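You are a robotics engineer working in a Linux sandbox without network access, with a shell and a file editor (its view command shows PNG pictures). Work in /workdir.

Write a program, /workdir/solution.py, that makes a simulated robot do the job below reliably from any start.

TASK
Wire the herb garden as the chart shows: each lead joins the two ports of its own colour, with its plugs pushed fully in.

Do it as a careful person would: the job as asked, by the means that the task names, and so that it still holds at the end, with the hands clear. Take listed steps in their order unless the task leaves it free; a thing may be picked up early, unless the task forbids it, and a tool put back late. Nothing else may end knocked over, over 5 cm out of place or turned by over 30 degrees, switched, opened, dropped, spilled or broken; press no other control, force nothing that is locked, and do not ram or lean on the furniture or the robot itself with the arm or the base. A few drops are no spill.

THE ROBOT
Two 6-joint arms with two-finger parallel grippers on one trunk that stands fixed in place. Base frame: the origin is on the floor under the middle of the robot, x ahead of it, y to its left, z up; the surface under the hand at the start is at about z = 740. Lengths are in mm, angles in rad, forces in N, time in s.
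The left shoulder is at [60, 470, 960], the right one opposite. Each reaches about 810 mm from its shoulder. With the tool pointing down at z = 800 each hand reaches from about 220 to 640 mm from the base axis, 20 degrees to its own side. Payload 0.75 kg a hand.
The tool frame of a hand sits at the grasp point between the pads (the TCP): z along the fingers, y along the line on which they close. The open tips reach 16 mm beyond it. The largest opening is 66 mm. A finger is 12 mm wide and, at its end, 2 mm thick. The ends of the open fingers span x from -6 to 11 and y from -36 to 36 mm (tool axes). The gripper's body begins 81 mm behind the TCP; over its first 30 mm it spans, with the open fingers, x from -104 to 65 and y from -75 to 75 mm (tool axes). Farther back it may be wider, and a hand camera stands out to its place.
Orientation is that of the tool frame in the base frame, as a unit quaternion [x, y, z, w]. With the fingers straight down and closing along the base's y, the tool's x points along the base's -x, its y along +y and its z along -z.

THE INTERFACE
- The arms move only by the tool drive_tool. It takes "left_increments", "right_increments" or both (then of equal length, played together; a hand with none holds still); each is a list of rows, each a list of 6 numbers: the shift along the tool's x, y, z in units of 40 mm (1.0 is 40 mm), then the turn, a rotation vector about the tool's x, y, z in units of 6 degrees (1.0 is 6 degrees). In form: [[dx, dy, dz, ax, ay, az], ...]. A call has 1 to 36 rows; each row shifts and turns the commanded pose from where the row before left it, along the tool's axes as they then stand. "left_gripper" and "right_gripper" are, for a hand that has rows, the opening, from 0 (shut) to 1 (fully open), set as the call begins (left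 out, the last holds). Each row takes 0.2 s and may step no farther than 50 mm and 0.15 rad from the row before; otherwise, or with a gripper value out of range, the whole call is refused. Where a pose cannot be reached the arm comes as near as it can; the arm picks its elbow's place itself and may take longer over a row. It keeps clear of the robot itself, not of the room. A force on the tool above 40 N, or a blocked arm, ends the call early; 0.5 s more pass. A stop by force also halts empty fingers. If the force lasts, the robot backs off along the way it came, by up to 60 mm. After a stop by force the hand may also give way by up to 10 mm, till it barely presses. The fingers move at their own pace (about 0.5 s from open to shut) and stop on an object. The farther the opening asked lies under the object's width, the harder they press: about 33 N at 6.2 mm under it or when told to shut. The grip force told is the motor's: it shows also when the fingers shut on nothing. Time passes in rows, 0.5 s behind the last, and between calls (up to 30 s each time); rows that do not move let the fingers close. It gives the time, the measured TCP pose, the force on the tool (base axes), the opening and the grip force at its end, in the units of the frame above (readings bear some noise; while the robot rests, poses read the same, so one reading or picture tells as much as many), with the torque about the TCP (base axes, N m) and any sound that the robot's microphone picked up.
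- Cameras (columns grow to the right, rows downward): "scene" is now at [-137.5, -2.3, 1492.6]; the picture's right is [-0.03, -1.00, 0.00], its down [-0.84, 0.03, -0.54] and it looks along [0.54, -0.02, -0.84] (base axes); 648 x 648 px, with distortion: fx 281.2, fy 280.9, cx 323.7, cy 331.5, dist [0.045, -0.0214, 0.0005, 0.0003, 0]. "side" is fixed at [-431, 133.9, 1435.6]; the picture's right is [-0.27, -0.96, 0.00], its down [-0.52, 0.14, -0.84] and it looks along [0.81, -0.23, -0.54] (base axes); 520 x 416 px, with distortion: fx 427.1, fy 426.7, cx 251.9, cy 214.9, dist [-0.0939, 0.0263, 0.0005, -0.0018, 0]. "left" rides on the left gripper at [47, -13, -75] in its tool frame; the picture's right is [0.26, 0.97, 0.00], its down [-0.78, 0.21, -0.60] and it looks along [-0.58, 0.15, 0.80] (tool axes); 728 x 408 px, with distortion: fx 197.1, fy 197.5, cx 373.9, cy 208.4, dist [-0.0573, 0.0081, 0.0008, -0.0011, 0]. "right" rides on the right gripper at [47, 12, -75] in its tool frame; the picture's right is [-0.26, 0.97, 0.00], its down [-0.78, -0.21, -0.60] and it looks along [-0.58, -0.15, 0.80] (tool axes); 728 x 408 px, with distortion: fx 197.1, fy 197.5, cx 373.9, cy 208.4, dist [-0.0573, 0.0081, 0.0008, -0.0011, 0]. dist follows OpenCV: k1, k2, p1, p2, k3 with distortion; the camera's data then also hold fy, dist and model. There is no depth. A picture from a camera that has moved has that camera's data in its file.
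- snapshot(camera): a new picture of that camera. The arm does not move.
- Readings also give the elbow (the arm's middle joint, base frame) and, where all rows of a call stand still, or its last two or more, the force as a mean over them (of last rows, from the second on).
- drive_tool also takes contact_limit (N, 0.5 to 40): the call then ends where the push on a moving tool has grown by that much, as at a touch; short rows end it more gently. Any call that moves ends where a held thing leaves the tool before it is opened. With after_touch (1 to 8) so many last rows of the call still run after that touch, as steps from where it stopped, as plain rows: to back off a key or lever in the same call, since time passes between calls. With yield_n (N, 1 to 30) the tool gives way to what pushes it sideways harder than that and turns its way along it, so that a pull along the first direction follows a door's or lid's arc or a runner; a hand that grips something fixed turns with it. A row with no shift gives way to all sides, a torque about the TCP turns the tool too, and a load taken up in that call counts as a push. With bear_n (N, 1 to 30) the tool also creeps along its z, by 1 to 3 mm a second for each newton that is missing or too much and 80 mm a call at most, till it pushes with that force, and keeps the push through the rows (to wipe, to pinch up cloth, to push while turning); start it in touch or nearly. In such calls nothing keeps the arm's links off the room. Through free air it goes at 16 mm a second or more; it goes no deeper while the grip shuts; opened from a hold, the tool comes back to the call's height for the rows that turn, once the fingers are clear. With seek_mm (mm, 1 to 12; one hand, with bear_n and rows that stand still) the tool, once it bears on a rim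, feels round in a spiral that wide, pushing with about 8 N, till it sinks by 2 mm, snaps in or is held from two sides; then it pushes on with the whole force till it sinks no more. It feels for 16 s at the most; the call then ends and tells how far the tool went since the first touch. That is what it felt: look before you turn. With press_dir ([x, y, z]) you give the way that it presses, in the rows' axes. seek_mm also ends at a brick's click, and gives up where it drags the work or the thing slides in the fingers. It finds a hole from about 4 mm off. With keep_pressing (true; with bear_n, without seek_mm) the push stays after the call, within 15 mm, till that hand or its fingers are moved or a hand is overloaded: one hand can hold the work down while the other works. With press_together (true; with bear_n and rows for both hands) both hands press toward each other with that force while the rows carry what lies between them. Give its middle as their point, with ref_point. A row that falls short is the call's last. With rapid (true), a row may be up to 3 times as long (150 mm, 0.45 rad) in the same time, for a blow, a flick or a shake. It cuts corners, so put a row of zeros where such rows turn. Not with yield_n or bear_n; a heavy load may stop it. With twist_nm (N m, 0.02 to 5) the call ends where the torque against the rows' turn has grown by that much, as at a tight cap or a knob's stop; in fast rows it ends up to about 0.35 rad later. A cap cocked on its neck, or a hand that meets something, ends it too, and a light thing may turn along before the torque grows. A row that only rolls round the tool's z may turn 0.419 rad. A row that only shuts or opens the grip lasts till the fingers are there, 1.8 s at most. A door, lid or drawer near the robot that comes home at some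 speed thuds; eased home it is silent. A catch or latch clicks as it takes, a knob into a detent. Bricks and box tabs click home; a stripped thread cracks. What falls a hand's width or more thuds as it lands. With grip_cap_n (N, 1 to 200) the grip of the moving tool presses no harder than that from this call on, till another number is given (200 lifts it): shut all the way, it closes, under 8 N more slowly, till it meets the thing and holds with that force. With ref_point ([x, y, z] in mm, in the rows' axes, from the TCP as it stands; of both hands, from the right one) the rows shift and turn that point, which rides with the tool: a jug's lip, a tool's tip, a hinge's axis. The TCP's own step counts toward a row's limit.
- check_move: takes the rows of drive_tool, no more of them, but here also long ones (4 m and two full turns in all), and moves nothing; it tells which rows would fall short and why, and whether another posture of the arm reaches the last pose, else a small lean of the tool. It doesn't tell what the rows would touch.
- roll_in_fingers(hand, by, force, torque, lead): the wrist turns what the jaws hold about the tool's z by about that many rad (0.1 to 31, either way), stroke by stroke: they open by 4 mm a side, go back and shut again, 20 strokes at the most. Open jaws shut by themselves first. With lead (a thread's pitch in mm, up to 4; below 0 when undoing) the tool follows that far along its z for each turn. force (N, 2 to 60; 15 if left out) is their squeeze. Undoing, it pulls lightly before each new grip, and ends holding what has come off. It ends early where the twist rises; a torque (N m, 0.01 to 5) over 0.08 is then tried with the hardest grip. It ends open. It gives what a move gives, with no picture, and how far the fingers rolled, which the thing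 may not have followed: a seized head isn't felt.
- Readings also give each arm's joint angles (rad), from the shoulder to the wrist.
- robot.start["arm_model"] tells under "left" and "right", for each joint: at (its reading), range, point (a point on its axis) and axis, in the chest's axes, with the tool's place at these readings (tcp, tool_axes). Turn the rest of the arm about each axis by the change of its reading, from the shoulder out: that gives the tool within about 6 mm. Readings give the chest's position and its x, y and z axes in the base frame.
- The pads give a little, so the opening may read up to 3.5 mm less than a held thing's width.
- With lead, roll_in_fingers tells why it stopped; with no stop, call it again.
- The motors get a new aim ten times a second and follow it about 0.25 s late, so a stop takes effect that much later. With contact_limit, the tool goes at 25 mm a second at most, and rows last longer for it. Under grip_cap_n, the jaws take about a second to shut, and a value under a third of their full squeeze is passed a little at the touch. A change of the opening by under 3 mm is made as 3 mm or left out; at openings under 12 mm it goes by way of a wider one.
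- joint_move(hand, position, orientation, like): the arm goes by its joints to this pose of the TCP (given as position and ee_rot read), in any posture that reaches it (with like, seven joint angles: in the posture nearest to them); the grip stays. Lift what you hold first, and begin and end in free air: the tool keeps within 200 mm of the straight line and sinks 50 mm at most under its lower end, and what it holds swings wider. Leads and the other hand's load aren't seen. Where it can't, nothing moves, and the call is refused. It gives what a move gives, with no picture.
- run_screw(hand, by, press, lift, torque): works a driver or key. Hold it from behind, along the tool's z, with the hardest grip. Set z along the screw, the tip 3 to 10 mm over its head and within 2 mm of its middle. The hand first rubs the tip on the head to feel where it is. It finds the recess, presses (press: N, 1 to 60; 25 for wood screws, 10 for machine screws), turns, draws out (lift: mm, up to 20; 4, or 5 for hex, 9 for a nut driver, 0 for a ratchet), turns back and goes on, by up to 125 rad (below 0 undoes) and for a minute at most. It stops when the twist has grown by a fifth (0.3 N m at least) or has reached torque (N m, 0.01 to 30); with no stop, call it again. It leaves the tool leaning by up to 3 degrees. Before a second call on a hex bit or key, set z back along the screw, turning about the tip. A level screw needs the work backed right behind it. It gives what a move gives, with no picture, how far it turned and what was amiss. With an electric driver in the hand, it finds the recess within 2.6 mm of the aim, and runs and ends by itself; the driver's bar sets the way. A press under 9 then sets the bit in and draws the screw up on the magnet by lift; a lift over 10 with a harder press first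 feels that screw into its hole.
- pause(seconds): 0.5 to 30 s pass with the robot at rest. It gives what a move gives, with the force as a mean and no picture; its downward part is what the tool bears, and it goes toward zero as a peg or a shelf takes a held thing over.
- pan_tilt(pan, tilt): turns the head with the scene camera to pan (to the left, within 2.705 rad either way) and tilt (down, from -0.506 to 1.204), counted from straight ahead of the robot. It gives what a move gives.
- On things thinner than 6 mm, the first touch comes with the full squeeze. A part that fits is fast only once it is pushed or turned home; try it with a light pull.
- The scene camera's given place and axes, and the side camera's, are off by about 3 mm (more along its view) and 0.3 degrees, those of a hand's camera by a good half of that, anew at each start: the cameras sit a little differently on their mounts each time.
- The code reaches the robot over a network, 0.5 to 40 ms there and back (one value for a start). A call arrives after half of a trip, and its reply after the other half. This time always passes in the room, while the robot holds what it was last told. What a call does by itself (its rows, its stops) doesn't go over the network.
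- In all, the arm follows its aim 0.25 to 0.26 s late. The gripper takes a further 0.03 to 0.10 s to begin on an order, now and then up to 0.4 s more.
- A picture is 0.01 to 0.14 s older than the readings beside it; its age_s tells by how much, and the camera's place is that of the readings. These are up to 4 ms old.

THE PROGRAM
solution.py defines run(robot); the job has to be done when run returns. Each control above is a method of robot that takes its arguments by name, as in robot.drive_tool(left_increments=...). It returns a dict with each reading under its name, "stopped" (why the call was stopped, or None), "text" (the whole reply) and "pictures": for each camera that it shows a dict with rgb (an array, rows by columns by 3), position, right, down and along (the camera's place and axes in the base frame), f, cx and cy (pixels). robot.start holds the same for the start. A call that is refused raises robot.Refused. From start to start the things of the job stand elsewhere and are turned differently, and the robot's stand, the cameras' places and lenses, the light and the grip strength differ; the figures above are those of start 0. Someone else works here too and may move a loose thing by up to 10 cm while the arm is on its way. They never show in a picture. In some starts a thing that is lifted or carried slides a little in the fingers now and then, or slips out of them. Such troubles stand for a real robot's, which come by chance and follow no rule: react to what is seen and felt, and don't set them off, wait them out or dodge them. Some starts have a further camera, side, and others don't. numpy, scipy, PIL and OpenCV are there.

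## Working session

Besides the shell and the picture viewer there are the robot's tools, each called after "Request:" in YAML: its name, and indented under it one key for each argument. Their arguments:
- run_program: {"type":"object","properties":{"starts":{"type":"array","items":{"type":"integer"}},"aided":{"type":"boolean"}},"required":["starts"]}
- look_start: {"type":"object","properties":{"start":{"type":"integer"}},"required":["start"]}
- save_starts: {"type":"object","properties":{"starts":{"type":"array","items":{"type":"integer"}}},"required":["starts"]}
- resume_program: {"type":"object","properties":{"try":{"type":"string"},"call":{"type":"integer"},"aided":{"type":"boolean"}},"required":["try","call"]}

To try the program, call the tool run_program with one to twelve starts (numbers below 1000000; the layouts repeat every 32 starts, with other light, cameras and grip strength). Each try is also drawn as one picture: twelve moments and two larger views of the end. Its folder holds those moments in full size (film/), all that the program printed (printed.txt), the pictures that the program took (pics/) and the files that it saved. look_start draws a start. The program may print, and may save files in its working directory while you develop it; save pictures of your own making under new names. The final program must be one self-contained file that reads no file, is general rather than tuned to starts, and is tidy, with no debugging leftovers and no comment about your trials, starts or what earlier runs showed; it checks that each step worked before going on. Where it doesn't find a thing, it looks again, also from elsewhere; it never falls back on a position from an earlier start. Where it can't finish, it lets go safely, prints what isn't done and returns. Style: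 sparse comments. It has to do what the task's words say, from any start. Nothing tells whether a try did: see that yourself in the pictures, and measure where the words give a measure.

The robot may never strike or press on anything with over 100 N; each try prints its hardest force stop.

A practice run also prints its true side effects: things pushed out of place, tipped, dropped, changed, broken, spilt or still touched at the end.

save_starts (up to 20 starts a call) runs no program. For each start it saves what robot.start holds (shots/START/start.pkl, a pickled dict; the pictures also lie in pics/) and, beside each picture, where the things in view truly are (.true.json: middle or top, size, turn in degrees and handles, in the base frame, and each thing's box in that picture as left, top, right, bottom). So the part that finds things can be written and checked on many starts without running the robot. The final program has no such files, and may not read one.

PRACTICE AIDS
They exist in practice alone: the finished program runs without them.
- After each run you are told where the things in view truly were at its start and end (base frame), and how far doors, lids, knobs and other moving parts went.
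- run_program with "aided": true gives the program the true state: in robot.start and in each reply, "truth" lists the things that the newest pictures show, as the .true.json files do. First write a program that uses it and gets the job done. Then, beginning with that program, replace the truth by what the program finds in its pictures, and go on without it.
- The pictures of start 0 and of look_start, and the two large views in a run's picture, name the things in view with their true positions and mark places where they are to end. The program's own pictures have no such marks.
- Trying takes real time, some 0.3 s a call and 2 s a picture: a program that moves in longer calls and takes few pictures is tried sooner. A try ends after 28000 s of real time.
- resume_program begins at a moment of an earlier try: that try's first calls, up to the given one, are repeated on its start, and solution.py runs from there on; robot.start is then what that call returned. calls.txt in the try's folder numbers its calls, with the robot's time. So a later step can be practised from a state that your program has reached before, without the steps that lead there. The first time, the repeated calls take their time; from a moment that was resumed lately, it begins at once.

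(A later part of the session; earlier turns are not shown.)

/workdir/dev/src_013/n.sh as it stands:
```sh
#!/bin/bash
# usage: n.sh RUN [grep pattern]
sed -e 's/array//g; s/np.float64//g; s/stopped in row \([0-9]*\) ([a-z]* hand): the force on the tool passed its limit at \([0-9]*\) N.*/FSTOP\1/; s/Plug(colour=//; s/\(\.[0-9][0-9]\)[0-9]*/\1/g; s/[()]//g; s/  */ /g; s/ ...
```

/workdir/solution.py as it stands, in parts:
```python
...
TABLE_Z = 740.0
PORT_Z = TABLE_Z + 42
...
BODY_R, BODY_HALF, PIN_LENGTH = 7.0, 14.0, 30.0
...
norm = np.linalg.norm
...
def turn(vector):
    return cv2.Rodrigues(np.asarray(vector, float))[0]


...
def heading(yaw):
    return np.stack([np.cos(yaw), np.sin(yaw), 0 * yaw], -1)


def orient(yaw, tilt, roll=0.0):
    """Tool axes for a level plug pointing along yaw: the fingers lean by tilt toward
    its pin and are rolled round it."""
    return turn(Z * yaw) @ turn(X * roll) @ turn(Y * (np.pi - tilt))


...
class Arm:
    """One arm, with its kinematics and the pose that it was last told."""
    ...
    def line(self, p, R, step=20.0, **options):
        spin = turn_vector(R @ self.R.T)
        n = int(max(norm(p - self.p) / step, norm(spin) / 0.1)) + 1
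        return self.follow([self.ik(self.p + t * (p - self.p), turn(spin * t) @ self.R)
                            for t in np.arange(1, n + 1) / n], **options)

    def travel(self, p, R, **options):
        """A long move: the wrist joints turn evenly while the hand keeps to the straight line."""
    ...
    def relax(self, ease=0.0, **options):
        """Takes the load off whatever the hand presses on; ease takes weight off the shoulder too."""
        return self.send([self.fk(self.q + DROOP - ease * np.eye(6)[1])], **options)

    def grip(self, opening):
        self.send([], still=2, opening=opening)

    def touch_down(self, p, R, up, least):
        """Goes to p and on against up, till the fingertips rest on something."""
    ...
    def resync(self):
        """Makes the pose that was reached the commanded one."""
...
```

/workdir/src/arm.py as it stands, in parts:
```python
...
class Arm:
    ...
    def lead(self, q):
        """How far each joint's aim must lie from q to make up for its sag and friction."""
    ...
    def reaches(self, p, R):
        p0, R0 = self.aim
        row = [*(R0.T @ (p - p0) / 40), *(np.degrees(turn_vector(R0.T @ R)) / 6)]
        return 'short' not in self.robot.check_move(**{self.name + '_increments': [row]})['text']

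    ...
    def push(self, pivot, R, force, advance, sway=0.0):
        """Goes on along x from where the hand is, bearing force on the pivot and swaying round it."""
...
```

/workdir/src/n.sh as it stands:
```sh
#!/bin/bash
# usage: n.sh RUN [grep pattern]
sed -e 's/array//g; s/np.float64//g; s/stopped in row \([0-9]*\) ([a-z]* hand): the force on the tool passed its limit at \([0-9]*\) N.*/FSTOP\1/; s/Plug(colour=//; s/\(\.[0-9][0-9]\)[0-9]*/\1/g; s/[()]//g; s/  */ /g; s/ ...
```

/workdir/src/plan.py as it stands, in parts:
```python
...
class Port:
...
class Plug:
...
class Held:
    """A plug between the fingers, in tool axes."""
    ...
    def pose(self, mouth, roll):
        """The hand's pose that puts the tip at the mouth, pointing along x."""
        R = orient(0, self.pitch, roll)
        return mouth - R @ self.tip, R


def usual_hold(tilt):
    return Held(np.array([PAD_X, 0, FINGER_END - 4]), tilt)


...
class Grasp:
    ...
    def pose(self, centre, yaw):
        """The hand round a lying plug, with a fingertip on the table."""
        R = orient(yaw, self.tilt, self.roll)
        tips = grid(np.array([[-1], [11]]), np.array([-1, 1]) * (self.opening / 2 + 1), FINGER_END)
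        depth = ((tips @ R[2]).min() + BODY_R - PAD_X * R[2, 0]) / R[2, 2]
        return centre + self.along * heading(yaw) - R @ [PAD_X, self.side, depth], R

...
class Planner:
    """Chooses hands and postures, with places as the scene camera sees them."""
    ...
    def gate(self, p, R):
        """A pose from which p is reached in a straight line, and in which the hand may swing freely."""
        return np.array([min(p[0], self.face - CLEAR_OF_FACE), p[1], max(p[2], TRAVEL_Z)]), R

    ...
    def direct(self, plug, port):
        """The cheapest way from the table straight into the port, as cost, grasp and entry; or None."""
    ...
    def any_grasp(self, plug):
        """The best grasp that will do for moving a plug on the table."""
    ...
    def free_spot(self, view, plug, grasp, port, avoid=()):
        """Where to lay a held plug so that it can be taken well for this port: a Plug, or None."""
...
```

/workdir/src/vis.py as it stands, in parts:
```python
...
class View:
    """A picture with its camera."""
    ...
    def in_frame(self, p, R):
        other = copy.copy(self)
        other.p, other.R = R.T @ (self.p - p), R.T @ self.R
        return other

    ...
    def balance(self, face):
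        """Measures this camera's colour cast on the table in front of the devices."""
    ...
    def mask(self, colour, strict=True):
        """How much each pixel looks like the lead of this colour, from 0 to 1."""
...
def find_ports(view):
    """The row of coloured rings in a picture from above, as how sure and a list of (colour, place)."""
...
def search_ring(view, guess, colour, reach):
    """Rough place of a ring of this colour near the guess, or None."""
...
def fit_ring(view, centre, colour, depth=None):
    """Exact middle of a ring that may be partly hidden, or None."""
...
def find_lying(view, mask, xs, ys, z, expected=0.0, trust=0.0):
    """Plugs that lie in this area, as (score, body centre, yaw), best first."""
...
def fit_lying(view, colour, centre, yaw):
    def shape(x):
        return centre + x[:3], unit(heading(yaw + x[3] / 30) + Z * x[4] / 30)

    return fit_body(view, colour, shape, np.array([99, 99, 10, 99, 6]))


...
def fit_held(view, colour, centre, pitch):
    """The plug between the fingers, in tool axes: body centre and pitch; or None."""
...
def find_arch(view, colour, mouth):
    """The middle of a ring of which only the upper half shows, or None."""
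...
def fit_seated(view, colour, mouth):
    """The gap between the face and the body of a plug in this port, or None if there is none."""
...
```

```bash
cd /workdir/src && cat > job.py <<'E'

# ---------------------------------------------------------------- the job

MAX_ROUNDS = 40
FLUSH = 2.0
SWAY = np.radians(2.5)


def same(plug, other, within):
    return other is not None and other.colour == plug.colour and norm(other.centre - plug.centre) < within


class Job:
    def __init__(self, robot):
        self.robot = robot
        self.arms = [Arm(robot, 'left'), Arm(robot, 'right')]
        self.wood, self.mouths = {}, {}
        self.grip_offset = {arm: np.zeros(3) for arm in self.arms}
        self.ports, self.planner, self.scene = [], None, None
        self.failures = []
        self.fresh = self.corrected = None

    # ---- looking

    def look(self, camera):
        view = View(self.robot.snapshot(camera=camera)['pictures'][camera], self.wood.get(camera, WOOD))
        note('      pic', self.robot.n, camera)  #D
        if camera not in self.wood and self.planner:
            self.wood[camera] = view.balance(self.planner.face)
        return view

    def survey_ports(self):
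        best = 0, []
        for pan, tilt in ((-0.05, 0.95), (0.1, 0.85), (-0.2, 1.05), (0.0, 0.75)):
            self.robot.pan_tilt(pan=pan, tilt=tilt)
            view = self.look('scene')
            view.balance(500)
            best = max(best, find_ports(view), key=lambda found: found[0])
            if best[0] > 0.5:
                break
        if best[0] > 0.15:
            self.ports = [Port(*found) for found in best[1]]
            self.planner = Planner(self.arms, self.ports)
        note('ports', [(p.colour, p.place) for p in self.ports])  #D

    def free_ports(self, colour):
        return [p for p in self.ports if p.colour == colour and not p.filled]

    def plugged_in(self, view, colour, centre):
        """Whether what seems to lie at centre is a plug in a port."""
        raised = view.p + (centre - view.p) * (PORT_Z - view.p[2]) / (centre[2] - view.p[2])
        return any(p.filled and p.colour == colour and abs(raised[1] - p.place[1]) < 14
                   and raised[0] > p.place[0] - 50 for p in self.ports)

    def survey_plugs(self):
        view = self.scene = self.look('scene')
        face, plugs = self.planner.face, []
        for colour in TINT:
            count = len(self.free_ports(colour))
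            if not count:
                continue
            found = find_lying(view, view.mask(colour), np.arange(face - 285, face - 7, 2.0),
                               np.arange(-740, 600, 2.0), TABLE_Z + BODY_R)
            note('  ', colour, [(round(float(s), 2), c[:2], round(np.degrees(y) % 360)) for s, c, y in found[:3]], self.robot.lying(colour))  #D
            found = [(score - 0.15 * self.failed_at(colour, c, 'unseen'), c, yaw) for score, c, yaw in found
                     if not self.plugged_in(view, colour, c)]
            found.sort(key=lambda f: -f[0])
            plugs += [Plug(colour, c, yaw) for score, c, yaw in found[:count] if score > 0.2]
        for plug in plugs:
            if same(plug, self.corrected, 20):
                plug.yaw = self.corrected.yaw
        return plugs

    def failed_at(self, colour, place, *kinds):
        return sum(c == colour and norm(p - place) < 25 and (kind in kinds or not kinds)
                   for c, p, kind in self.failures)

    def fail(self, plug, kind):
        note('   FAIL', plug.colour, kind)  #D
        self.failures.append((plug.colour, plug.centre, kind))

    def sight_plug(self, arm, plug, reach, trust):
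        """A lying plug as the hand's camera sees it, with the view; or None."""
        view = self.look(arm.name)
        centre, g = plug.centre, np.arange(-reach, reach + 0.1, 1.5)
        found = find_lying(view, view.mask(plug.colour), centre[0] + g, centre[1] + g, centre[2], plug.yaw, trust)
        for score, c, yaw in sorted(found, key=lambda f: norm(f[1] - centre) / 150 - f[0])[:2]:
            fit = fit_lying(view, plug.colour, c, yaw) if score > 0.45 else None
            note('      lying', score, c, np.degrees(yaw), fit)  #D
            if fit and fit[2] > 0.35 and abs(fit[0][2] - centre[2]) < 25:
                return Plug(plug.colour, fit[0], np.arctan2(fit[1][1], fit[1][0])), view
        return None

    def sight_port(self, port, entry):
        """Looks at a port between the open fingers, in the posture that will plug it."""
        arm, mouth = entry.arm, port.place
        if (arm, port) in self.mouths:
            return self.mouths[arm, port]
        for back, reach in ((30, 32), (15, 12), (15, 12)):
            p, R = usual_hold(entry.tilt).pose(mouth - X * back + Z * 11, entry.roll)
            if back > 20:
                self.approach(arm, p, R, opening=54)
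            else:
                arm.line(p, R, 8)
            view = self.look(arm.name)
            ring = search_ring(view, mouth, port.colour, reach)
            ring = None if ring is None else fit_ring(view, ring, port.colour)
            if ring is None:
                return None
            shift, mouth = norm(ring - mouth), ring
            if shift < 8:
                break
        note('   mouth', mouth, mouth - port.place)  #D
        self.mouths[arm, port] = mouth
        return mouth

    def sight_held(self, arm, colour, held):
        view = self.look(arm.name)
        fit = fit_held(view.in_frame(arm.p, arm.R), colour, held.centre, held.pitch)
        note('      held', fit and (fit[0], round(np.degrees(fit[1]), 1)), arm.opening, self.robot.near(colour, arm))  #D
        return view, Held(*fit) if fit else held

    # ---- moving

    def withdraw(self, arm):
        p, R = self.planner.gate(arm.p, arm.R)
        if norm(p - arm.p) > 3:
            arm.line(p, R)

    def approach(self, arm, p, R, **options):
        self.withdraw(arm)
        arm.travel(*self.planner.gate(p, R), **options)
        arm.line(p, R, 15)

    def park(self, arm):
        if self.planner:
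            self.withdraw(arm)
            arm.line(arm.p + Z * max(TRAVEL_Z + 40 - arm.p[2], 0), arm.R)
        arm.travel(np.array([290, arm.shoulder[1] * 1.03, TABLE_Z + 290]), orient(0, -0.2))
        arm.resync()

    # ---- handling

    def fit_fingers(self, view, plug, grasp):
        """Shifts and narrows the grasp so that the fingers come down beside the plug and on nothing else."""
        foreign = view.foreign(plug.colour)
        a, b = heading(plug.yaw), np.cross(Z, heading(plug.yaw))
        along, side = np.arange(-24, 46.0), np.arange(-26, 26.1, 0.5)
        points = plug.centre + along[:, None, None] * a + side[:, None] * b
        busy = np.maximum(view.at(points - 4 * Z, foreign),
                          view.at(points - 4 * Z, view.mask(plug.colour)) * (abs(side) > 13))
        busy[:, abs(side) < 7] = view.at(points + 5 * Z, foreign)[:, abs(side) < 7]
        options = []
        for at, left, right in itertools.product((0, 3, -3, 6), (12.5, 11, 9.5), (12.5, 11, 9.5)):
            left, right = min(left, grasp.opening / 2), min(right, grasp.opening / 2)
            zone = busy[abs(along - grasp.along - at + 1) < 9][:, (side < left + 3.5) & (side > -right - 3.5)]
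            options.append((zone.sum() / 2 + 1.2 * abs(at) + 2 * (25 - left - right), at, left, right))
        blocked, at, left, right = min(options)
        covered = busy[along > 4][:, abs(side) < 4].sum() / 2
        note('      fingers blocked', blocked, 'at', at, left, right, 'covered', covered)  #D
        return Grasp(grasp.arm, grasp.tilt, grasp.roll, grasp.along + at, (right - left) / 2, left + right), covered > 8

    def pick(self, plug, grasp):
        """Takes a plug off the table. Gives how it is held, or None."""
        arm, seen, offset = grasp.arm, plug, self.grip_offset[grasp.arm]
        p, R = grasp.pose(plug.centre, plug.yaw)
        self.approach(arm, p + 70 * grasp.up(plug.yaw) - 20 * heading(plug.yaw), R, opening=grasp.opening + 4)
        for reach, trust, height in ((50, 0.05, 36), (25, 0.2, 16), (18, 0.3, None)):
            sight = self.sight_plug(arm, seen, reach, trust)
            if sight is None:
                return self.fail(plug, 'unseen')
            moved, (seen, view) = norm((sight[0].centre - seen.centre)[:2]), sight
            if heading(seen.yaw) @ heading(plug.yaw) < 0.9:
                self.corrected = Plug(plug.colour, plug.centre, seen.yaw)
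                return self.fail(plug, 'turned')
            if moved > reach - 10:
                return self.fail(plug, 'moved')
            p, R = grasp.pose(seen.centre, seen.yaw)
            if height:
                arm.line(p + height * grasp.up(seen.yaw) - R @ offset, R, 10)
        self.corrected = None
        grasp, covered = self.fit_fingers(view, seen, grasp)
        p, R = grasp.pose(seen.centre, seen.yaw)
        p, up = p - R @ offset, grasp.up(seen.yaw)
        if not arm.reaches(p, R):
            return self.fail(plug, 'cramped')
        arm.line(p + 10 * up, R, 3, opening=grasp.opening)
        arm.touch_down(p + 6 * up, R, up, 15)
        note('      touch', R.T @ (arm.p - p), arm.force)  #D
        if abs(grasp.roll) > 0.2:
            arm.grip(17)
            arm.touch_down(arm.p, R, Z, 6)
            note('      touch', R.T @ (arm.p - p), arm.force)  #D
        held = Held(arm.R.T @ (seen.centre - arm.p) * [1, 0, 1] + offset, grasp.tilt)
        arm.grip(0)
        note('      shut', arm.opening, held.centre)  #D
        if not 10.5 < arm.opening < 15:
            arm.grip(grasp.opening)
            arm.line(arm.p + 40 * up, R, 10)
            return self.fail(plug, 'missed')
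        if covered:
            arm.line(arm.p + 6 * up, R, 6)
            arm.line(arm.p - 45 * heading(seen.yaw) + 4 * up, R, 10)
        arm.line(arm.p + 40 * up, R, 10)
        self.withdraw(arm)
        if arm.opening < 10:
            return self.fail(plug, 'slipped')
        return held

    def lay(self, plug, grasp, port):
        """Puts the held plug down where there is room for the next grasp."""
        arm = grasp.arm
        avoid = [p for c, p, _ in self.failures if c == plug.colour]
        spot = self.planner.free_spot(self.scene, plug, grasp, port, avoid)
        if spot is None:
            spot = Plug(plug.colour, np.array([min(arm.p[0], self.planner.face - CLEAR_OF_FACE), arm.p[1],
                                               TABLE_Z + BODY_R]), plug.yaw)
        p, R = Grasp(arm, grasp.tilt, 0.0, grasp.along).pose(spot.centre, spot.yaw)
        self.approach(arm, p + Z * 26, R)
        arm.touch_down(p + Z * 12, R, Z, 30)
        note('      laid', arm.p - p, arm.opening)  #D
        arm.grip(22)
        arm.line(arm.p + Z * 40, R, 10)
        self.fresh = spot

    def enter(self, port, entry, held):
        """Brings the held plug's pin into the port. Gives how it is held then, or None."""
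        arm, mouth, trim = entry.arm, self.mouths[entry.arm, port], np.zeros(3)

        def advance(x, offset, step):
            """Moves the tip to x before the mouth; gives how far it is off to the side."""
            p, R = held.pose(mouth + [x, *offset], entry.roll)
            arm.line(p + trim, R, step, learn=False)
            error = arm.p + arm.R @ held.tip - mouth - [x, *offset]
            note('      aim', x, error, trim, arm.force, self.robot.near(port.colour, arm))  #D
            return error

        _, held = self.sight_held(arm, port.colour, held)
        self.grip_offset[arm] = held.centre * Y
        if not 0.25 < held.pitch < 0.85:
            return None
        self.approach(arm, *held.pose(mouth + [-45, 0, 6], entry.roll))
        misses = [(2.5, 0), (-2.5, 0), (0, -2.5), (0, 2.5), (0, 0), (0, 0)]
        for _ in range(9):
            trim -= 0.6 * advance(-26, (0, 2), 6) * [0, 1, 1]
            trim -= 0.6 * advance(-12, (0, 0), 4) * [0, 1, 1]
            if arm.opening < 10:
                return None
            view, held = self.sight_held(arm, port.colour, held)
            ring = fit_ring(view, mouth, port.colour, mouth[0])
            if ring is None:
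                ring = search_ring(view, mouth, port.colour, 7)
                ring = None if ring is None else fit_ring(view, ring, port.colour, mouth[0])
            if ring is not None and norm(ring - mouth) < 7:
                mouth = self.mouths[arm, port] = ring
            error = advance(-3, misses[-1], 2.5) * [0, 1, 1]
            trim -= 0.6 * error
            if norm(error) < 3 and misses:
                if advance(8, misses.pop(), 2)[0] > -4.5:
                    return held
            if not misses:
                break
            arm.line(*held.pose(mouth + [-18, 0, 0], entry.roll), 6, learn=False)
            arm.line(*held.pose(mouth + [-42, 0, 5], entry.roll), 12, learn=False)
        return None

    def push_home(self, port, entry, held):
        """Pushes in short steps, harder where the plug doesn't yield, till it goes no farther."""
        arm, face = entry.arm, self.mouths[entry.arm, port][0]
        arm.snapped, force, stalls = port.pushes > 0 and port.home, 3.0, 0
        port.pushes += 1
        for _ in range(40):
            tip = arm.p + arm.R @ held.tip
            depth = tip[0] - face
            if not arm.push(tip - X * depth, orient(0, held.pitch, entry.roll), force,
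                            2.0 if depth > 12 else 4.0, SWAY * (stalls % 2)):
                break
            gained = (arm.p + arm.R @ held.tip - tip)[0]
            note('      push F', force, 'd', depth + gained, 'g', gained, arm.force, norm(arm.force), arm.snapped, stalls, self.robot.near(port.colour, arm))  #D
            spare = 36 - norm(arm.force) - 5 * max(gained, 0)
            force += min(3 if gained < 1 else 0, spare)
            stalls = stalls + 1 if gained < 0.6 and (spare < 2 or arm.snapped) else 0
            if stalls >= (3 if arm.snapped else 6) or arm.opening < 10:
                break
        arm.relax()
        note('      relaxed', arm.force, self.robot.near(port.colour, arm))  #D
        arm.grip(22)
        arm.line(arm.p + turn(X * entry.roll) @ [-8, 0, 34], arm.R, 8, learn=False)

    def inspect(self, port, entry):
        """Looks how far the plug is in, from above it. Gives the gap between body and face, or None."""
        arm, gap = entry.arm, None
        for shift in ((0, 0, 0), (-12, 4, 4), (10, -4, 8)):
            arm.line(arm.p + shift, arm.R, 8, learn=False, opening=42)
            view = self.look(arm.name)
            mouth = find_arch(view, port.colour, self.mouths[arm, port])
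            gap = None if mouth is None else fit_seated(view, port.colour, mouth)
            if gap is not None:
                break
        port.filled, port.home = gap is not None, gap is not None and gap < FLUSH
        note('   RESULT', port.colour, gap, port.home, self.robot.near(port.colour, arm), 't', self.robot.time)  #D
        return gap

    def seat(self, port, entry, held):
        """Pushes a plug home and checks it; takes hold of it again if it stands out."""
        arm = entry.arm
        while True:
            self.push_home(port, entry, held)
            gap = self.inspect(port, entry)
            if gap is None or port.home or port.pushes >= 3:
                return
            held = self.take_again(port, entry, gap)
            if held is None:
                return

    def take_again(self, port, entry, gap):
        arm, held = entry.arm, usual_hold(entry.tilt)
        held.centre += self.grip_offset[arm]
        p, R = held.pose(self.mouths[arm, port] + X * (PIN_LENGTH - gap), entry.roll)
        up = turn(X * entry.roll) @ Z
        arm.line(p + 24 * up - 6 * X, R, 6, opening=24)
        arm.line(p + 12 * up - 3 * X, R, 4)
        arm.line(p, R, 4, learn=False)
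        arm.grip(0)
        note('      again', arm.opening, arm.p - p)  #D
        if 10.5 < arm.opening < 15:
            return self.sight_held(arm, port.colour, held)[1]
        arm.grip(24)
        arm.line(p + 34 * up, R, 8)
        return None

    def plug_in(self, plug, grasp, port, entry):
        if self.sight_port(port, entry) is None:
            return self.fail(plug, 'no port')
        held = self.pick(plug, grasp)
        if held is None:
            return
        held = self.enter(port, entry, held)
        if held is None:
            self.fail(plug, 'no entry')
            if entry.arm.opening > 10:
                self.lay(plug, grasp, port)
            return
        port.pushes = 0
        self.seat(port, entry, held)

    # ---- deciding

    def wanted_port(self, plug, plugs):
        """The free port of the plug's colour on its own side of the lead."""
        ports = sorted(self.free_ports(plug.colour), key=lambda p: p.place[1])
        return ports[-any(p.colour == plug.colour and p.centre[1] < plug.centre[1] for p in plugs)]

    def step(self, plugs):
        """Deals with one plug: those near the devices first, before others are plugged in over them."""
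        face = self.planner.face

        def urgency(plug):
            setbacks = self.failed_at(plug.colour, plug.centre, 'unseen', 'missed', 'cramped', 'no port', 'no entry')
            return face - plug.centre[0] - 200 * same(plug, self.fresh, 40) + 60 * setbacks

        def in_front(port, plug):
            return any(p is not plug and face - p.centre[0] < 95 and abs(p.centre[1] - port.place[1]) < 75
                       for p in plugs)

        plugs = sorted(plugs, key=urgency)
        for patient, plug in itertools.product((True, False), plugs):
            port = self.wanted_port(plug, plugs)
            way = self.planner.direct(plug, port)
            if way and in_front(port, plug):
                if patient:
                    continue
                way = None if face - plug.centre[0] < 95 else way
            if self.failed_at(plug.colour, plug.centre, 'cramped'):
                way = None
            self.fresh = None
            if way:
                _, grasp, entry = way
                note('PLUG', plug, grasp.arm.name, np.degrees([grasp.tilt, grasp.roll, entry.roll]), port.place, way[0], 't', self.robot.time)  #D
                self.plug_in(plug, grasp, port, entry)
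                return grasp.arm
            grasp = self.planner.any_grasp(plug)
            if grasp:
                note('MOVE', plug, grasp.arm.name, np.degrees([grasp.tilt, grasp.roll]), 't', self.robot.time)  #D
                if self.pick(plug, grasp):
                    self.lay(plug, grasp, port)
                return grasp.arm
        return None

    def run(self):
        for arm in self.arms:
            self.park(arm)
        self.survey_ports()
        if not self.ports:
            print('Not done: the ports were not found.')
            return
        for _ in range(MAX_ROUNDS):
            if all(port.filled for port in self.ports):
                break
            if self.robot.time > LIMIT: break  #D
            arm = self.step(self.survey_plugs())
            if arm is None:
                break
            self.park(arm)
        for port in self.ports:
            if not port.home:
                print('Not done: the %s port at y = %.0f has no plug pushed home.' % (port.colour, port.place[1]))


def run(robot):
    robot = Rec(robot)  #D
    Job(robot).run()
E
cat > dbg.py <<'E'
import pickle as _pickle
np.set_printoptions(precision=1, suppress=True, linewidth=200)
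LIMIT = 300
_notes = None
def note(*a):
    global _notes
    if _notes is None: _notes = open('notes.txt', 'w')
    print(*[('%.2f' % x if isinstance(x, (float, np.floating)) else x) for x in a], file=_notes, flush=True)
class Rec:
    def __init__(s, robot):
        s.r = robot; s.start = robot.start; s.Refused = robot.Refused; s.f = open('log.pkl', 'wb'); s.n = 0; s.time = 0; s.truth = robot.start.get('truth', []); s.dump('start', {}, robot.start)
    def dump(s, name, k, r):
        r = dict(r)
        r['pictures'] = {c: {**p, 'rgb': cv2.imencode('.png', np.asarray(p['rgb']))[1]} for c, p in r.get('pictures', {}).items()}
        _pickle.dump((name, k, r), s.f); s.f.flush()
    def near(s, colour, arm):
        return [(*[round(v) for v in t['centre']], round(t['yaw'] % 180), round(t['tilt'])) for t in s.truth if t['name'] == colour + ' plug' and norm(arm.p - t['centre']) < 75]
    def lying(s, colour):
        return [(*[round(v) for v in t['centre']], round((t['yaw'] + 90) % 180)) for t in s.truth if t['name'] == colour + ' plug']
    def __getattr__(s, name):
        def f(**k):
            r = getattr(s.r, name)(**k); s.n += 1; s.dump(name, k, r)
            s.truth = r.get('truth', s.truth); s.time = r.get('time', s.time)
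            return r
        return f
E
./mk; python3 -m pyflakes ../solution.py 2>/dev/null | head
```

```text
(no output)
```

```bash
cd /workdir/src && sed -i 's/arm.snapped, force, stalls = port.pushes > 0 and port.home, 3.0, 0/arm.snapped, force, stalls = False, 3.0, 0/' job.py && ./mk
```

```text
(no output)
```

Request:
run_program:
  starts: [0,1]
  aided: true

```text
start 0: the program ran to its end; ended at 335 s after 291 calls; force stops 1, the hardest at 40 N; side effects: none; picture: runs/015_start0/film.png
truly, at the start (base frame, mm): red lead middle [387.0, -70.0, 743.0]; red plug middle [376.0, 230.0, 747.0], turned 1.0 degrees; red plug middle [385.0, -369.0, 747.0], turned 175.0 degrees; yellow lead middle [341.0, -231.0, 745.0]; yellow plug middle [426.0, -44.0, 747.0], turned 142.0 degrees; yellow plug middle [332.0, -440.0, 747.0], turned 7.0 degrees; green lead middle [332.0, -101.0, 745.0]; green plug middle [339.0, 96.0, 747.0], turned 10.0 degrees; green plug middle [311.0, -297.0, 747.0], turned -178.0 degrees; blue lead middle [329.0, -175.0, 743.0]; blue plug middle [286.0, 108.0, 747.0], turned 8.0 degrees; blue plug middle [377.0, -458.0, 747.0], turned -172.0 degrees; orange lead middle [250.0, -66.0, 743.0]; orange plug middle [253.0, 250.0, 747.0], turned 0.0 degrees; orange plug middle [245.0, -382.0, 747.0], turned 179.0 degrees
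truly, at the end (base frame, mm): red lead middle [373.0, 30.0, 752.0]; red plug middle [302.0, 261.0, 747.0], turned 51.0 degrees; red plug middle [451.0, -108.0, 782.0], turned -93.0 degrees; yellow lead middle [327.0, -65.0, 756.0]; yellow plug middle [451.0, 65.0, 782.0], turned 90.0 degrees; yellow plug middle [307.0, -270.0, 747.0], turned 6.0 degrees; green lead middle [314.0, -102.0, 744.0]; green plug middle [326.0, 97.0, 747.0], turned 3.0 degrees; green plug middle [289.0, -301.0, 747.0], turned 175.0 degrees; blue lead middle [334.0, -210.0, 751.0]; blue plug middle [291.0, 73.0, 747.0], turned 6.0 degrees; blue plug middle [451.0, -430.0, 782.0], turned -91.0 degrees; orange lead middle [250.0, -66.0, 743.0]; orange plug middle [253.0, 250.0, 747.0], turned 0.0 degrees; orange plug middle [246.0, -382.0, 747.0], turned 178.0 degrees
Not done: the orange port at y = -192 has no plug pushed home.
Not done: the yellow port at y = -66 has no plug pushed home.
Not done: the green port at y = -338 has no plug pushed home.
Not done: the blue port at y = -150 has no plug pushed home.
Not done: the red port at y = 198 has no plug pushed home.
Not done: the orange port at y = -526 has no plug pushed home.
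Not done: the green port at y = -232 has no plug pushed home.

start 1: the program ran to its end; ended at 323 s after 267 calls; force stops 4, the hardest at 40 N; side effects: none; picture: runs/015_start1/film.png
truly, at the start (base frame, mm): red lead middle [474.0, 64.0, 743.0]; red plug middle [436.0, 363.0, 747.0], turned 8.0 degrees; red plug middle [511.0, -235.0, 747.0], turned -173.0 degrees; yellow lead middle [447.0, -119.0, 744.0]; yellow plug middle [438.0, 94.0, 747.0], turned 3.0 degrees; yellow plug middle [455.0, -331.0, 747.0], turned -178.0 degrees; green lead middle [421.0, -20.0, 744.0]; green plug middle [435.0, 179.0, 747.0], turned 175.0 degrees; green plug middle [398.0, -219.0, 747.0], turned -18.0 degrees; blue lead middle [418.0, -255.0, 743.0]; blue plug middle [370.0, 26.0, 747.0], turned 7.0 degrees; blue plug middle [459.0, -538.0, 747.0], turned -171.0 degrees; orange lead middle [393.0, -41.0, 744.0]; orange plug middle [367.0, 273.0, 747.0], turned 5.0 degrees; orange plug middle [415.0, -356.0, 747.0], turned -177.0 degrees
truly, at the end (base frame, mm): red lead middle [453.0, 131.0, 757.0]; red plug middle [433.0, 398.0, 747.0], turned 31.0 degrees; red plug middle [546.0, -8.0, 782.0], turned -90.0 degrees; yellow lead middle [456.0, 105.0, 745.0]; yellow plug middle [524.0, 305.0, 747.0], turned 162.0 degrees; yellow plug middle [423.0, -103.0, 747.0], turned -2.0 degrees; green lead middle [421.0, -20.0, 744.0]; green plug middle [435.0, 179.0, 747.0], turned 160.0 degrees; green plug middle [398.0, -219.0, 747.0], turned -12.0 degrees; blue lead middle [418.0, -255.0, 743.0]; blue plug middle [370.0, 26.0, 747.0], turned 8.0 degrees; blue plug middle [459.0, -538.0, 747.0], turned -171.0 degrees; orange lead middle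 [392.0, -41.0, 744.0]; orange plug middle [366.0, 274.0, 747.0], turned 5.0 degrees; orange plug middle [415.0, -356.0, 747.0], turned -177.0 degrees
Not done: the red port at y = 300 has no plug pushed home.
Not done: the orange port at y = -426 has no plug pushed home.
Not done: the yellow port at y = 36 has no plug pushed home.
Not done: the green port at y = -238 has no plug pushed home.
Not done: the blue port at y = -326 has no plug pushed home.
Not done: the red port at y = -6 has no plug pushed home.
Not done: the orange port at y = -90 has no plug pushed home.
Not done: the yellow port at y = 164 has no plug pushed home.
Not done: the green port at y = -132 has no plug pushed home.
Not done: the blue port at y = -50 has no plug pushed home.
```

```bash
cd /workdir/src && sed -i 's#/workdir/runs/$1_\*/notes.txt#/workdir/runs/$1*/notes.txt#' n.sh && W=150 ./n.sh 015_start0 'PLUG|MOVE|FAIL|RESULT|mouth|aim|push|relax|again|CUT|REFUSED|held \[|held N|laid|touch' | head -150
```

```text
MOVE 'yellow', centre=[415., -50., 747.], yaw=0.86 right [30. -10.] t 8.00
 touch [-1.8 -0.6 -0. ] [-0.6 -1. -4.8]
 laid [1.7 1.4 0.3] 12.50
PLUG 'yellow', centre=[309., -10., 747.], yaw=0.70 left [30. 0. 0.] [448. 64. 782.] 0.69 t 51.50
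 mouth [458.8 56.7 782. ] [10.8 -7.3 -0. ]
 touch [3.2 -0.1 1.8] [0.7 1. -4.9]
 held [6.5, -1.9, 9.2], 35.1 12.50 [321, -10, 816, 138, 85]
 aim -26 [-1.1 0.3 -1.1] [0. 0. 0.] [-7.8 13.4 5.4] [397, 65, 783, 88, 91]
 aim -12 [-0.9 0.3 -0.2] [0. -0.2 0.7] [-9.4 13.8 3.8] [412, 65, 782, 89, 91]
 held [6.2, -2.4, 10.1], 34.6 12.50 [412, 65, 782, 89, 91]
 aim -3 [-0.8 0.4 -0.5] [0. -0.3 0.8] [-9.1 14.5 3.7] [419, 64, 783, 89, 91]
 aim 8 [-1.4 0.5 -1.6] [0. -0.6 1.1] [-9.6 15.2 2.9] [430, 64, 782, 90, 90]
 push F 3.00 d 8.62 g 2.06 [-14.3 13.1 7.2] 20.69 False 0 [432, 64, 782, 89, 91]
 push F 3.00 d 9.40 g 0.78 [-16.7 17.3 8.4] 25.47 False 0 [432, 64, 782, 90, 91]
 push F 6.00 d 9.78 g 0.38 [-21.4 18.7 9.6] 30.00 False 0 [433, 64, 782, 90, 91]
 push F 9.00 d 10.38 g 0.60 [-22.9 18.1 9. ] 30.55 False 0 [433, 64, 781, 89, 91]
 push F 11.43 d 13.39 g 3.01 [-20. 14.2 6.7] 25.43 False 0 [436, 64, 781, 89, 91]
 push F 6.98 d 13.90 g 0.51 [-17.8 15.9 4.3] 24.25 False 0 [437, 64, 781, 88, 91]
 push F 9.98 d 13.82 g -0.07 [-21.2 17.4 7.7] 28.49 False 0 [437, 64, 781, 88, 91]
 push F 12.98 d 13.82 g 0.00 [-20.6 9.4 7.6] 23.88 False 0 [437, 64, 781, 88, 91]
 push F 15.98 d 15.61 g 1.79 [-25.6 17.2 5.7] 31.36 False 0 [438, 64, 782, 89, 91]
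 push F 11.69 d 15.82 g 0.21 [-27.6 21.5 9. ] 36.12 False 0 [438, 64, 782, 89, 91]
 push F 10.53 d 17.34 g 1.53 [-14.1 10.4 -13.2] 21.94 False 1 [440, 65, 783, 94, 88]
 push F 10.53 d 17.80 g 0.46 [-21.2 17. 6. ] 27.83 False 0 [440, 65, 783, 94, 89]
 push F 13.53 d 17.79 g -0.00 [-17.2 0.8 6.8] 18.51 False 0 [440, 65, 783, 94, 89]
 push F 16.53 d 17.71 g -0.08 [-19.4 2.3 7.7] 21.00 False 0 [440, 65, 782, 93, 89]
 push F 19.53 d 17.82 g 0.10 [-26.9 11. 7.1] 29.92 False 0 [440, 65, 782, 93, 89]
 push F 22.53 d 18.70 g 0.88 [-30.6 10.7 6. ] 32.97 False 0 [441, 65, 782, 92, 90]
 push F 21.14 d 20.01 g 1.31 [-31.5 17.5 5.9] 36.51 False 0 [442, 65, 782, 92, 90]
 push F 14.06 d 20.32 g 0.30 [-28.1 20.8 7.4] 35.74 False 0 [443, 65, 782, 92, 90]
 push F 12.80 d 21.33 g 1.01 [-14.6 8. -12.4] 20.76 False 1 [444, 65, 782, 92, 89]
 push F 12.80 d 21.61 g 0.28 [-22.5 16.2 6.4] 28.45 False 0 [444, 65, 782, 93, 89]
 push F 15.80 d 21.59 g -0.02 [-28. 19.2 4.8] 34.29 False 0 [444, 65, 782, 93, 89]
 push F 17.51 d 24.49 g 2.90 [-15.2 6.9 -13.4] 21.41 False 1 [446, 65, 782, 93, 89]
 push F 17.51 d 24.94 g 0.45 [-27. 16.2 5.4] 31.95 False 0 [447, 65, 782, 93, 89]
 push F 19.30 d 29.08 g 4.14 [-18.4 9.3 -15.9] 26.04 True 1 [450, 65, 782, 92, 89]
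 push F 8.57 d 29.44 g 0.36 [-19.4 17.3 7.1] 26.95 True 0 [451, 65, 782, 92, 89]
 push F 11.57 d 29.52 g 0.08 [-21.6 16.2 4.7] 27.41 True 1 [451, 65, 782, 90, 90]
 push F 14.57 d 29.73 g 0.21 [-27.2 18.9 6.6] 33.77 True 2 [451, 65, 782, 91, 90]
 relaxed [0. -1.3 1.1] [451, 65, 782, 91, 90]
 RESULT yellow 2.42 False [451, 65, 782, 91, 90] t 122.30
 again 12.50 [1.4 1.7 0.2]
 held [5.5, -2.5, 13.1], 14.6 12.50 [451, 65, 782, 91, 90]
 push F 3.00 d 28.01 g 2.47 [-12.9 15.4 -3.5] 20.39 False 0 [451, 65, 782, 92, 89]
 push F 3.00 d 28.17 g 0.16 [-15.3 13.9 3. ] 20.89 False 0 [451, 65, 782, 92, 89]
 push F 6.00 d 28.32 g 0.15 [-17.6 12.8 5.6] 22.47 False 0 [451, 65, 782, 92, 89]
 push F 9.00 d 28.19 g -0.13 [-23.5 15.7 5.4] 28.77 False 0 [451, 65, 782, 92, 89]
 push F 12.00 d 28.22 g 0.03 [-23.8 13.2 4.7] 27.62 False 0 [451, 65, 782, 92, 89]
 push F 15.00 d 28.42 g 0.20 [-24.9 10.9 4.8] 27.60 False 0 [451, 65, 782, 92, 89]
 CUT left FSTOP1
 relaxed [3.8 -5.3 -0.9] [451, 65, 782, 91, 90]
 RESULT yellow 0.82 True [451, 65, 782, 91, 90] t 137.70
PLUG 'red', centre=[379., -357., 747.], yaw=4.63 right [30. 8. 0.] [448. -106. 782.] 4.17 t 144.90
 mouth [457. -112.1 777.3] [9. -6.1 -4.7]
 touch [1.5 1.6 -1.7] [1.6 2.1 -5.1]
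 held [1. , -3.2, 19.4], 28.9 12.50 [320, -369, 814, 168, 91]
 aim -26 [-0.4 1.2 0.6] [0. 0. 0.] [-6.9 -9. 4.9] [395, -107, 784, 92, 90]
 aim -12 [0.7 0.5 0.5] [0. -0.7 -0.4] [-7.1 -9.4 4.5] [411, -108, 782, 77, 90]
 held [0.2, -3.3, 21.8], 27.6 12.50 [411, -107, 782, 77, 90]
 aim -3 [-0.3 -0.4 0.4] [0. -1. -0.7] [-9.8 -11.3 3. ] [417, -107, 784, 124, 89]
 aim 8 [-1.2 -0.8 -0.3] [0. -0.8 -0.9] [-8.9 -11. 2.4] [427, -107, 783, 129, 89]
 push F 3.00 d 10.37 g 3.53 [-11.3 -12.7 3.3] 17.32 False 0 [430, -108, 783, 154, 87]
 push F 3.00 d 11.77 g 1.40 [-12.7 -10.9 4.1] 17.23 False 0 [431, -108, 783, 151, 88]
 push F 3.00 d 13.02 g 1.24 [-15.7 -13.3 4.4] 21.04 False 0 [433, -108, 783, 139, 89]
 push F 3.00 d 13.97 g 0.96 [-10.3 -7.5 4.3] 13.45 False 0 [434, -108, 783, 139, 89]
 push F 6.00 d 15.57 g 1.59 [-16.5 -11.9 2.4] 20.48 False 0 [435, -108, 783, 143, 88]
 push F 6.00 d 16.61 g 1.04 [-16.1 -11.4 2.9] 19.94 False 0 [436, -108, 783, 150, 88]
 push F 6.00 d 17.16 g 0.55 [-15.1 -11.5 3.9] 19.38 False 0 [437, -108, 783, 152, 88]
 push F 9.00 d 18.33 g 1.17 [-17.3 -11.7 3.5] 21.18 False 0 [438, -108, 783, 139, 89]
 push F 9.00 d 19.36 g 1.03 [-15.2 -5.7 5. ] 16.99 False 0 [439, -108, 782, 123, 89]
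 push F 9.00 d 19.46 g 0.10 [-16.1 -8.5 4.9] 18.85 False 0 [439, -108, 782, 122, 89]
 push F 12.00 d 20.62 g 1.16 [-19.7 -12.1 2.5] 23.25 False 0 [440, -108, 782, 120, 89]
 push F 12.00 d 21.02 g 0.40 [-18.7 -11.7 2.5] 22.20 False 0 [441, -108, 782, 121, 89]
 push F 15.00 d 23.52 g 2.51 [-21.7 -10.7 2.4] 24.31 False 0 [443, -108, 782, 124, 89]
 push F 14.15 d 25.36 g 1.84 [-23.2 -13.2 1.6] 26.74 False 0 [445, -108, 782, 128, 89]
 push F 14.15 d 26.45 g 1.09 [-23.8 -13.4 4.3] 27.65 False 0 [446, -108, 782, 123, 89]
 push F 14.15 d 27.90 g 1.45 [-23.2 -13.6 3.6] 27.13 False 0 [448, -108, 782, 117, 90]
 push F 14.15 d 30.56 g 2.66 [-16.6 -8.1 2.9] 18.70 True 0 [450, -108, 782, 101, 90]
 push F 14.15 d 31.43 g 0.87 [-26.9 -17.3 5.4] 32.44 True 0 [451, -108, 782, 100, 90]
 push F 13.36 d 31.52 g 0.09 [-26.5 -15. 6.7] 31.18 True 0 [451, -108, 782, 99, 90]
 push F 16.36 d 31.91 g 0.39 [-25.8 -13.4 4.5] 29.42 True 1 [451, -108, 782, 81, 90]
 push F 19.36 d 31.94 g 0.02 [-29.8 -9.9 6.7] 32.11 True 2 [451, -108, 782, 84, 90]
 relaxed [1.4 0.6 -1.7] [451, -108, 782, 83, 90]
 RESULT red 0.53 True [451, -108, 782, 84, 90] t 203.60
PLUG 'blue', centre=[369. , -445.5, 747. ], yaw=5.05 right [30. 0. -12.] [448. -426. 782.] 0.00 t 211.30
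 mouth [458.6 -434.9 778.8] [10.6 -8.9 -3.2]
 touch [-2.2 0.8 -4.8] [3.8 2.8 -4.3]
 held [7. , -3.6, 15. ], 29.4 12.50 [323, -457, 815, 10, 90]
 aim -26 [0. 1.2 -0.7] [0. 0. 0.] [-9.5 -1.7 3.8] [396, -429, 783, 146, 93]
 aim -12 [-0.2 0.4 0.2] [0. -0.7 0.4] [-9.9 -1.1 3.8] [409, -429, 782, 147, 93]
 held [7.3, -2.9, 14.8], 26.2 12.50 [409, -429, 782, 147, 93]
 aim -3 [0.5 0.2 0.3] [0. -1. 0.4] [-9.5 -2.7 3.4] [421, -430, 782, 107, 91]
 aim 8 [-0.4 0.7 -0.2] [0. -1.1 0.2] [-11.8 -0.3 4.2] [431, -430, 782, 104, 91]
 push F 3.00 d 10.95 g 3.37 [-14.5 -2.5 4.9] 15.51 False 0 [435, -430, 782, 103, 91]
 push F 3.00 d 14.57 g 3.62 [-15.3 -3.2 6.9] 17.09 False 0 [438, -430, 782, 106, 91]
 push F 3.00 d 15.14 g 0.58 [-21.2 -3.6 9.9] 23.67 False 0 [439, -430, 782, 103, 91]
 push F 6.00 d 16.48 g 1.34 [-18.8 0.1 9.4] 21.02 False 0 [440, -430, 782, 104, 91]
 push F 6.00 d 16.68 g 0.20 [-23.4 -1.9 10.8] 25.84 False 0 [440, -430, 782, 104, 91]
 push F 9.00 d 17.39 g 0.71 [-28.1 -4.4 9.8] 30.08 False 0 [441, -430, 782, 100, 90]
 push F 11.38 d 19.38 g 1.99 [-29.2 -5.7 11.2] 31.79 False 0 [443, -430, 782, 101, 91]
 push F 5.65 d 20.58 g 1.20 [-22.9 0.1 15.2] 27.49 False 0 [444, -430, 782, 110, 91]
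 push F 5.65 d 20.63 g 0.05 [-26.4 -3.6 13.9] 30.05 False 0 [444, -430, 782, 110, 91]
 push F 8.65 d 21.01 g 0.38 [-26. -1.8 14.5] 29.82 False 0 [444, -430, 782, 114, 91]
 push F 11.65 d 21.28 g 0.27 [-32.6 -1.5 13. ] 35.13 False 0 [445, -430, 782, 111, 91]
 push F 11.18 d 24.47 g 3.20 [-9.5 0. -8.2] 12.55 False 1 [448, -430, 782, 38, 90]
 push F 11.18 d 25.71 g 1.24 [-26.9 -4.4 5.3] 27.77 False 0 [448, -430, 782, 15, 89]
 push F 11.18 d 27.01 g 1.30 [-27. -4.3 6.5] 28.10 True 0 [450, -430, 782, 16, 89]
 push F 11.18 d 27.88 g 0.87 [-28.8 -3.2 8.9] 30.31 True 0 [451, -430, 782, 18, 89]
 push F 12.52 d 28.07 g 0.19 [-33.1 -4.5 13.2] 35.92 True 0 [451, -430, 782, 33, 89]
 push F 11.66 d 28.90 g 0.83 [-14. 0.4 -6.4] 15.40 True 1 [451, -430, 782, 98, 90]
 push F 14.66 d 29.39 g 0.49 [-33.6 -1.2 16.3] 37.36 True 0 [451, -430, 782, 88, 90]
 push F 10.86 d 30.00 g 0.61 [-27.5 -2.8 7.7] 28.69 True 1 [451, -430, 782, 87, 90]
 push F 13.86 d 29.96 g -0.04 [-32.5 -3.7 9.1] 33.95 True 0 [451, -430, 782, 88, 90]
 push F 15.91 d 31.52 g 1.56 [-26.8 -1.7 7.6] 27.91 True 1 [451, -430, 782, 87, 90]
 push F 15.91 d 31.51 g -0.01 [-32.8 -2.3 10.3] 34.46 True 0 [451, -430, 782, 87, 90]
 push F 17.45 d 32.45 g 0.94 [-34.1 -3.6 12.1] 36.36 True 1 [451, -430, 782, 90, 90]
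 push F 12.40 d 32.50 g 0.05 [-34.2 -4.4 14.9] 37.56 True 0 [451, -430, 782, 90, 90]
 push F 10.58 d 32.37 g -0.13 [-29.5 -2.2 11.3] 31.67 True 1 [451, -430, 782, 90, 90]
 push F 13.58 d 32.49 g 0.12 [-32.1 0.6 16.8] 36.24 True 2 [451, -430, 782, 90, 90]
 relaxed [-1.2 0.1 3.5] [451, -430, 782, 89, 90]
 RESULT blue 0.79 True [451, -430, 782, 89, 90] t 282.50
MOVE 'red', centre=[369., 248., 747.], yaw=2.27 left [-15. 0.] t 289.20
 touch [-0.1 0.3 -0.2] [-0.3 -0.4 -4.6]
 laid [1.6 -1.5 -4.3] 12.50
```

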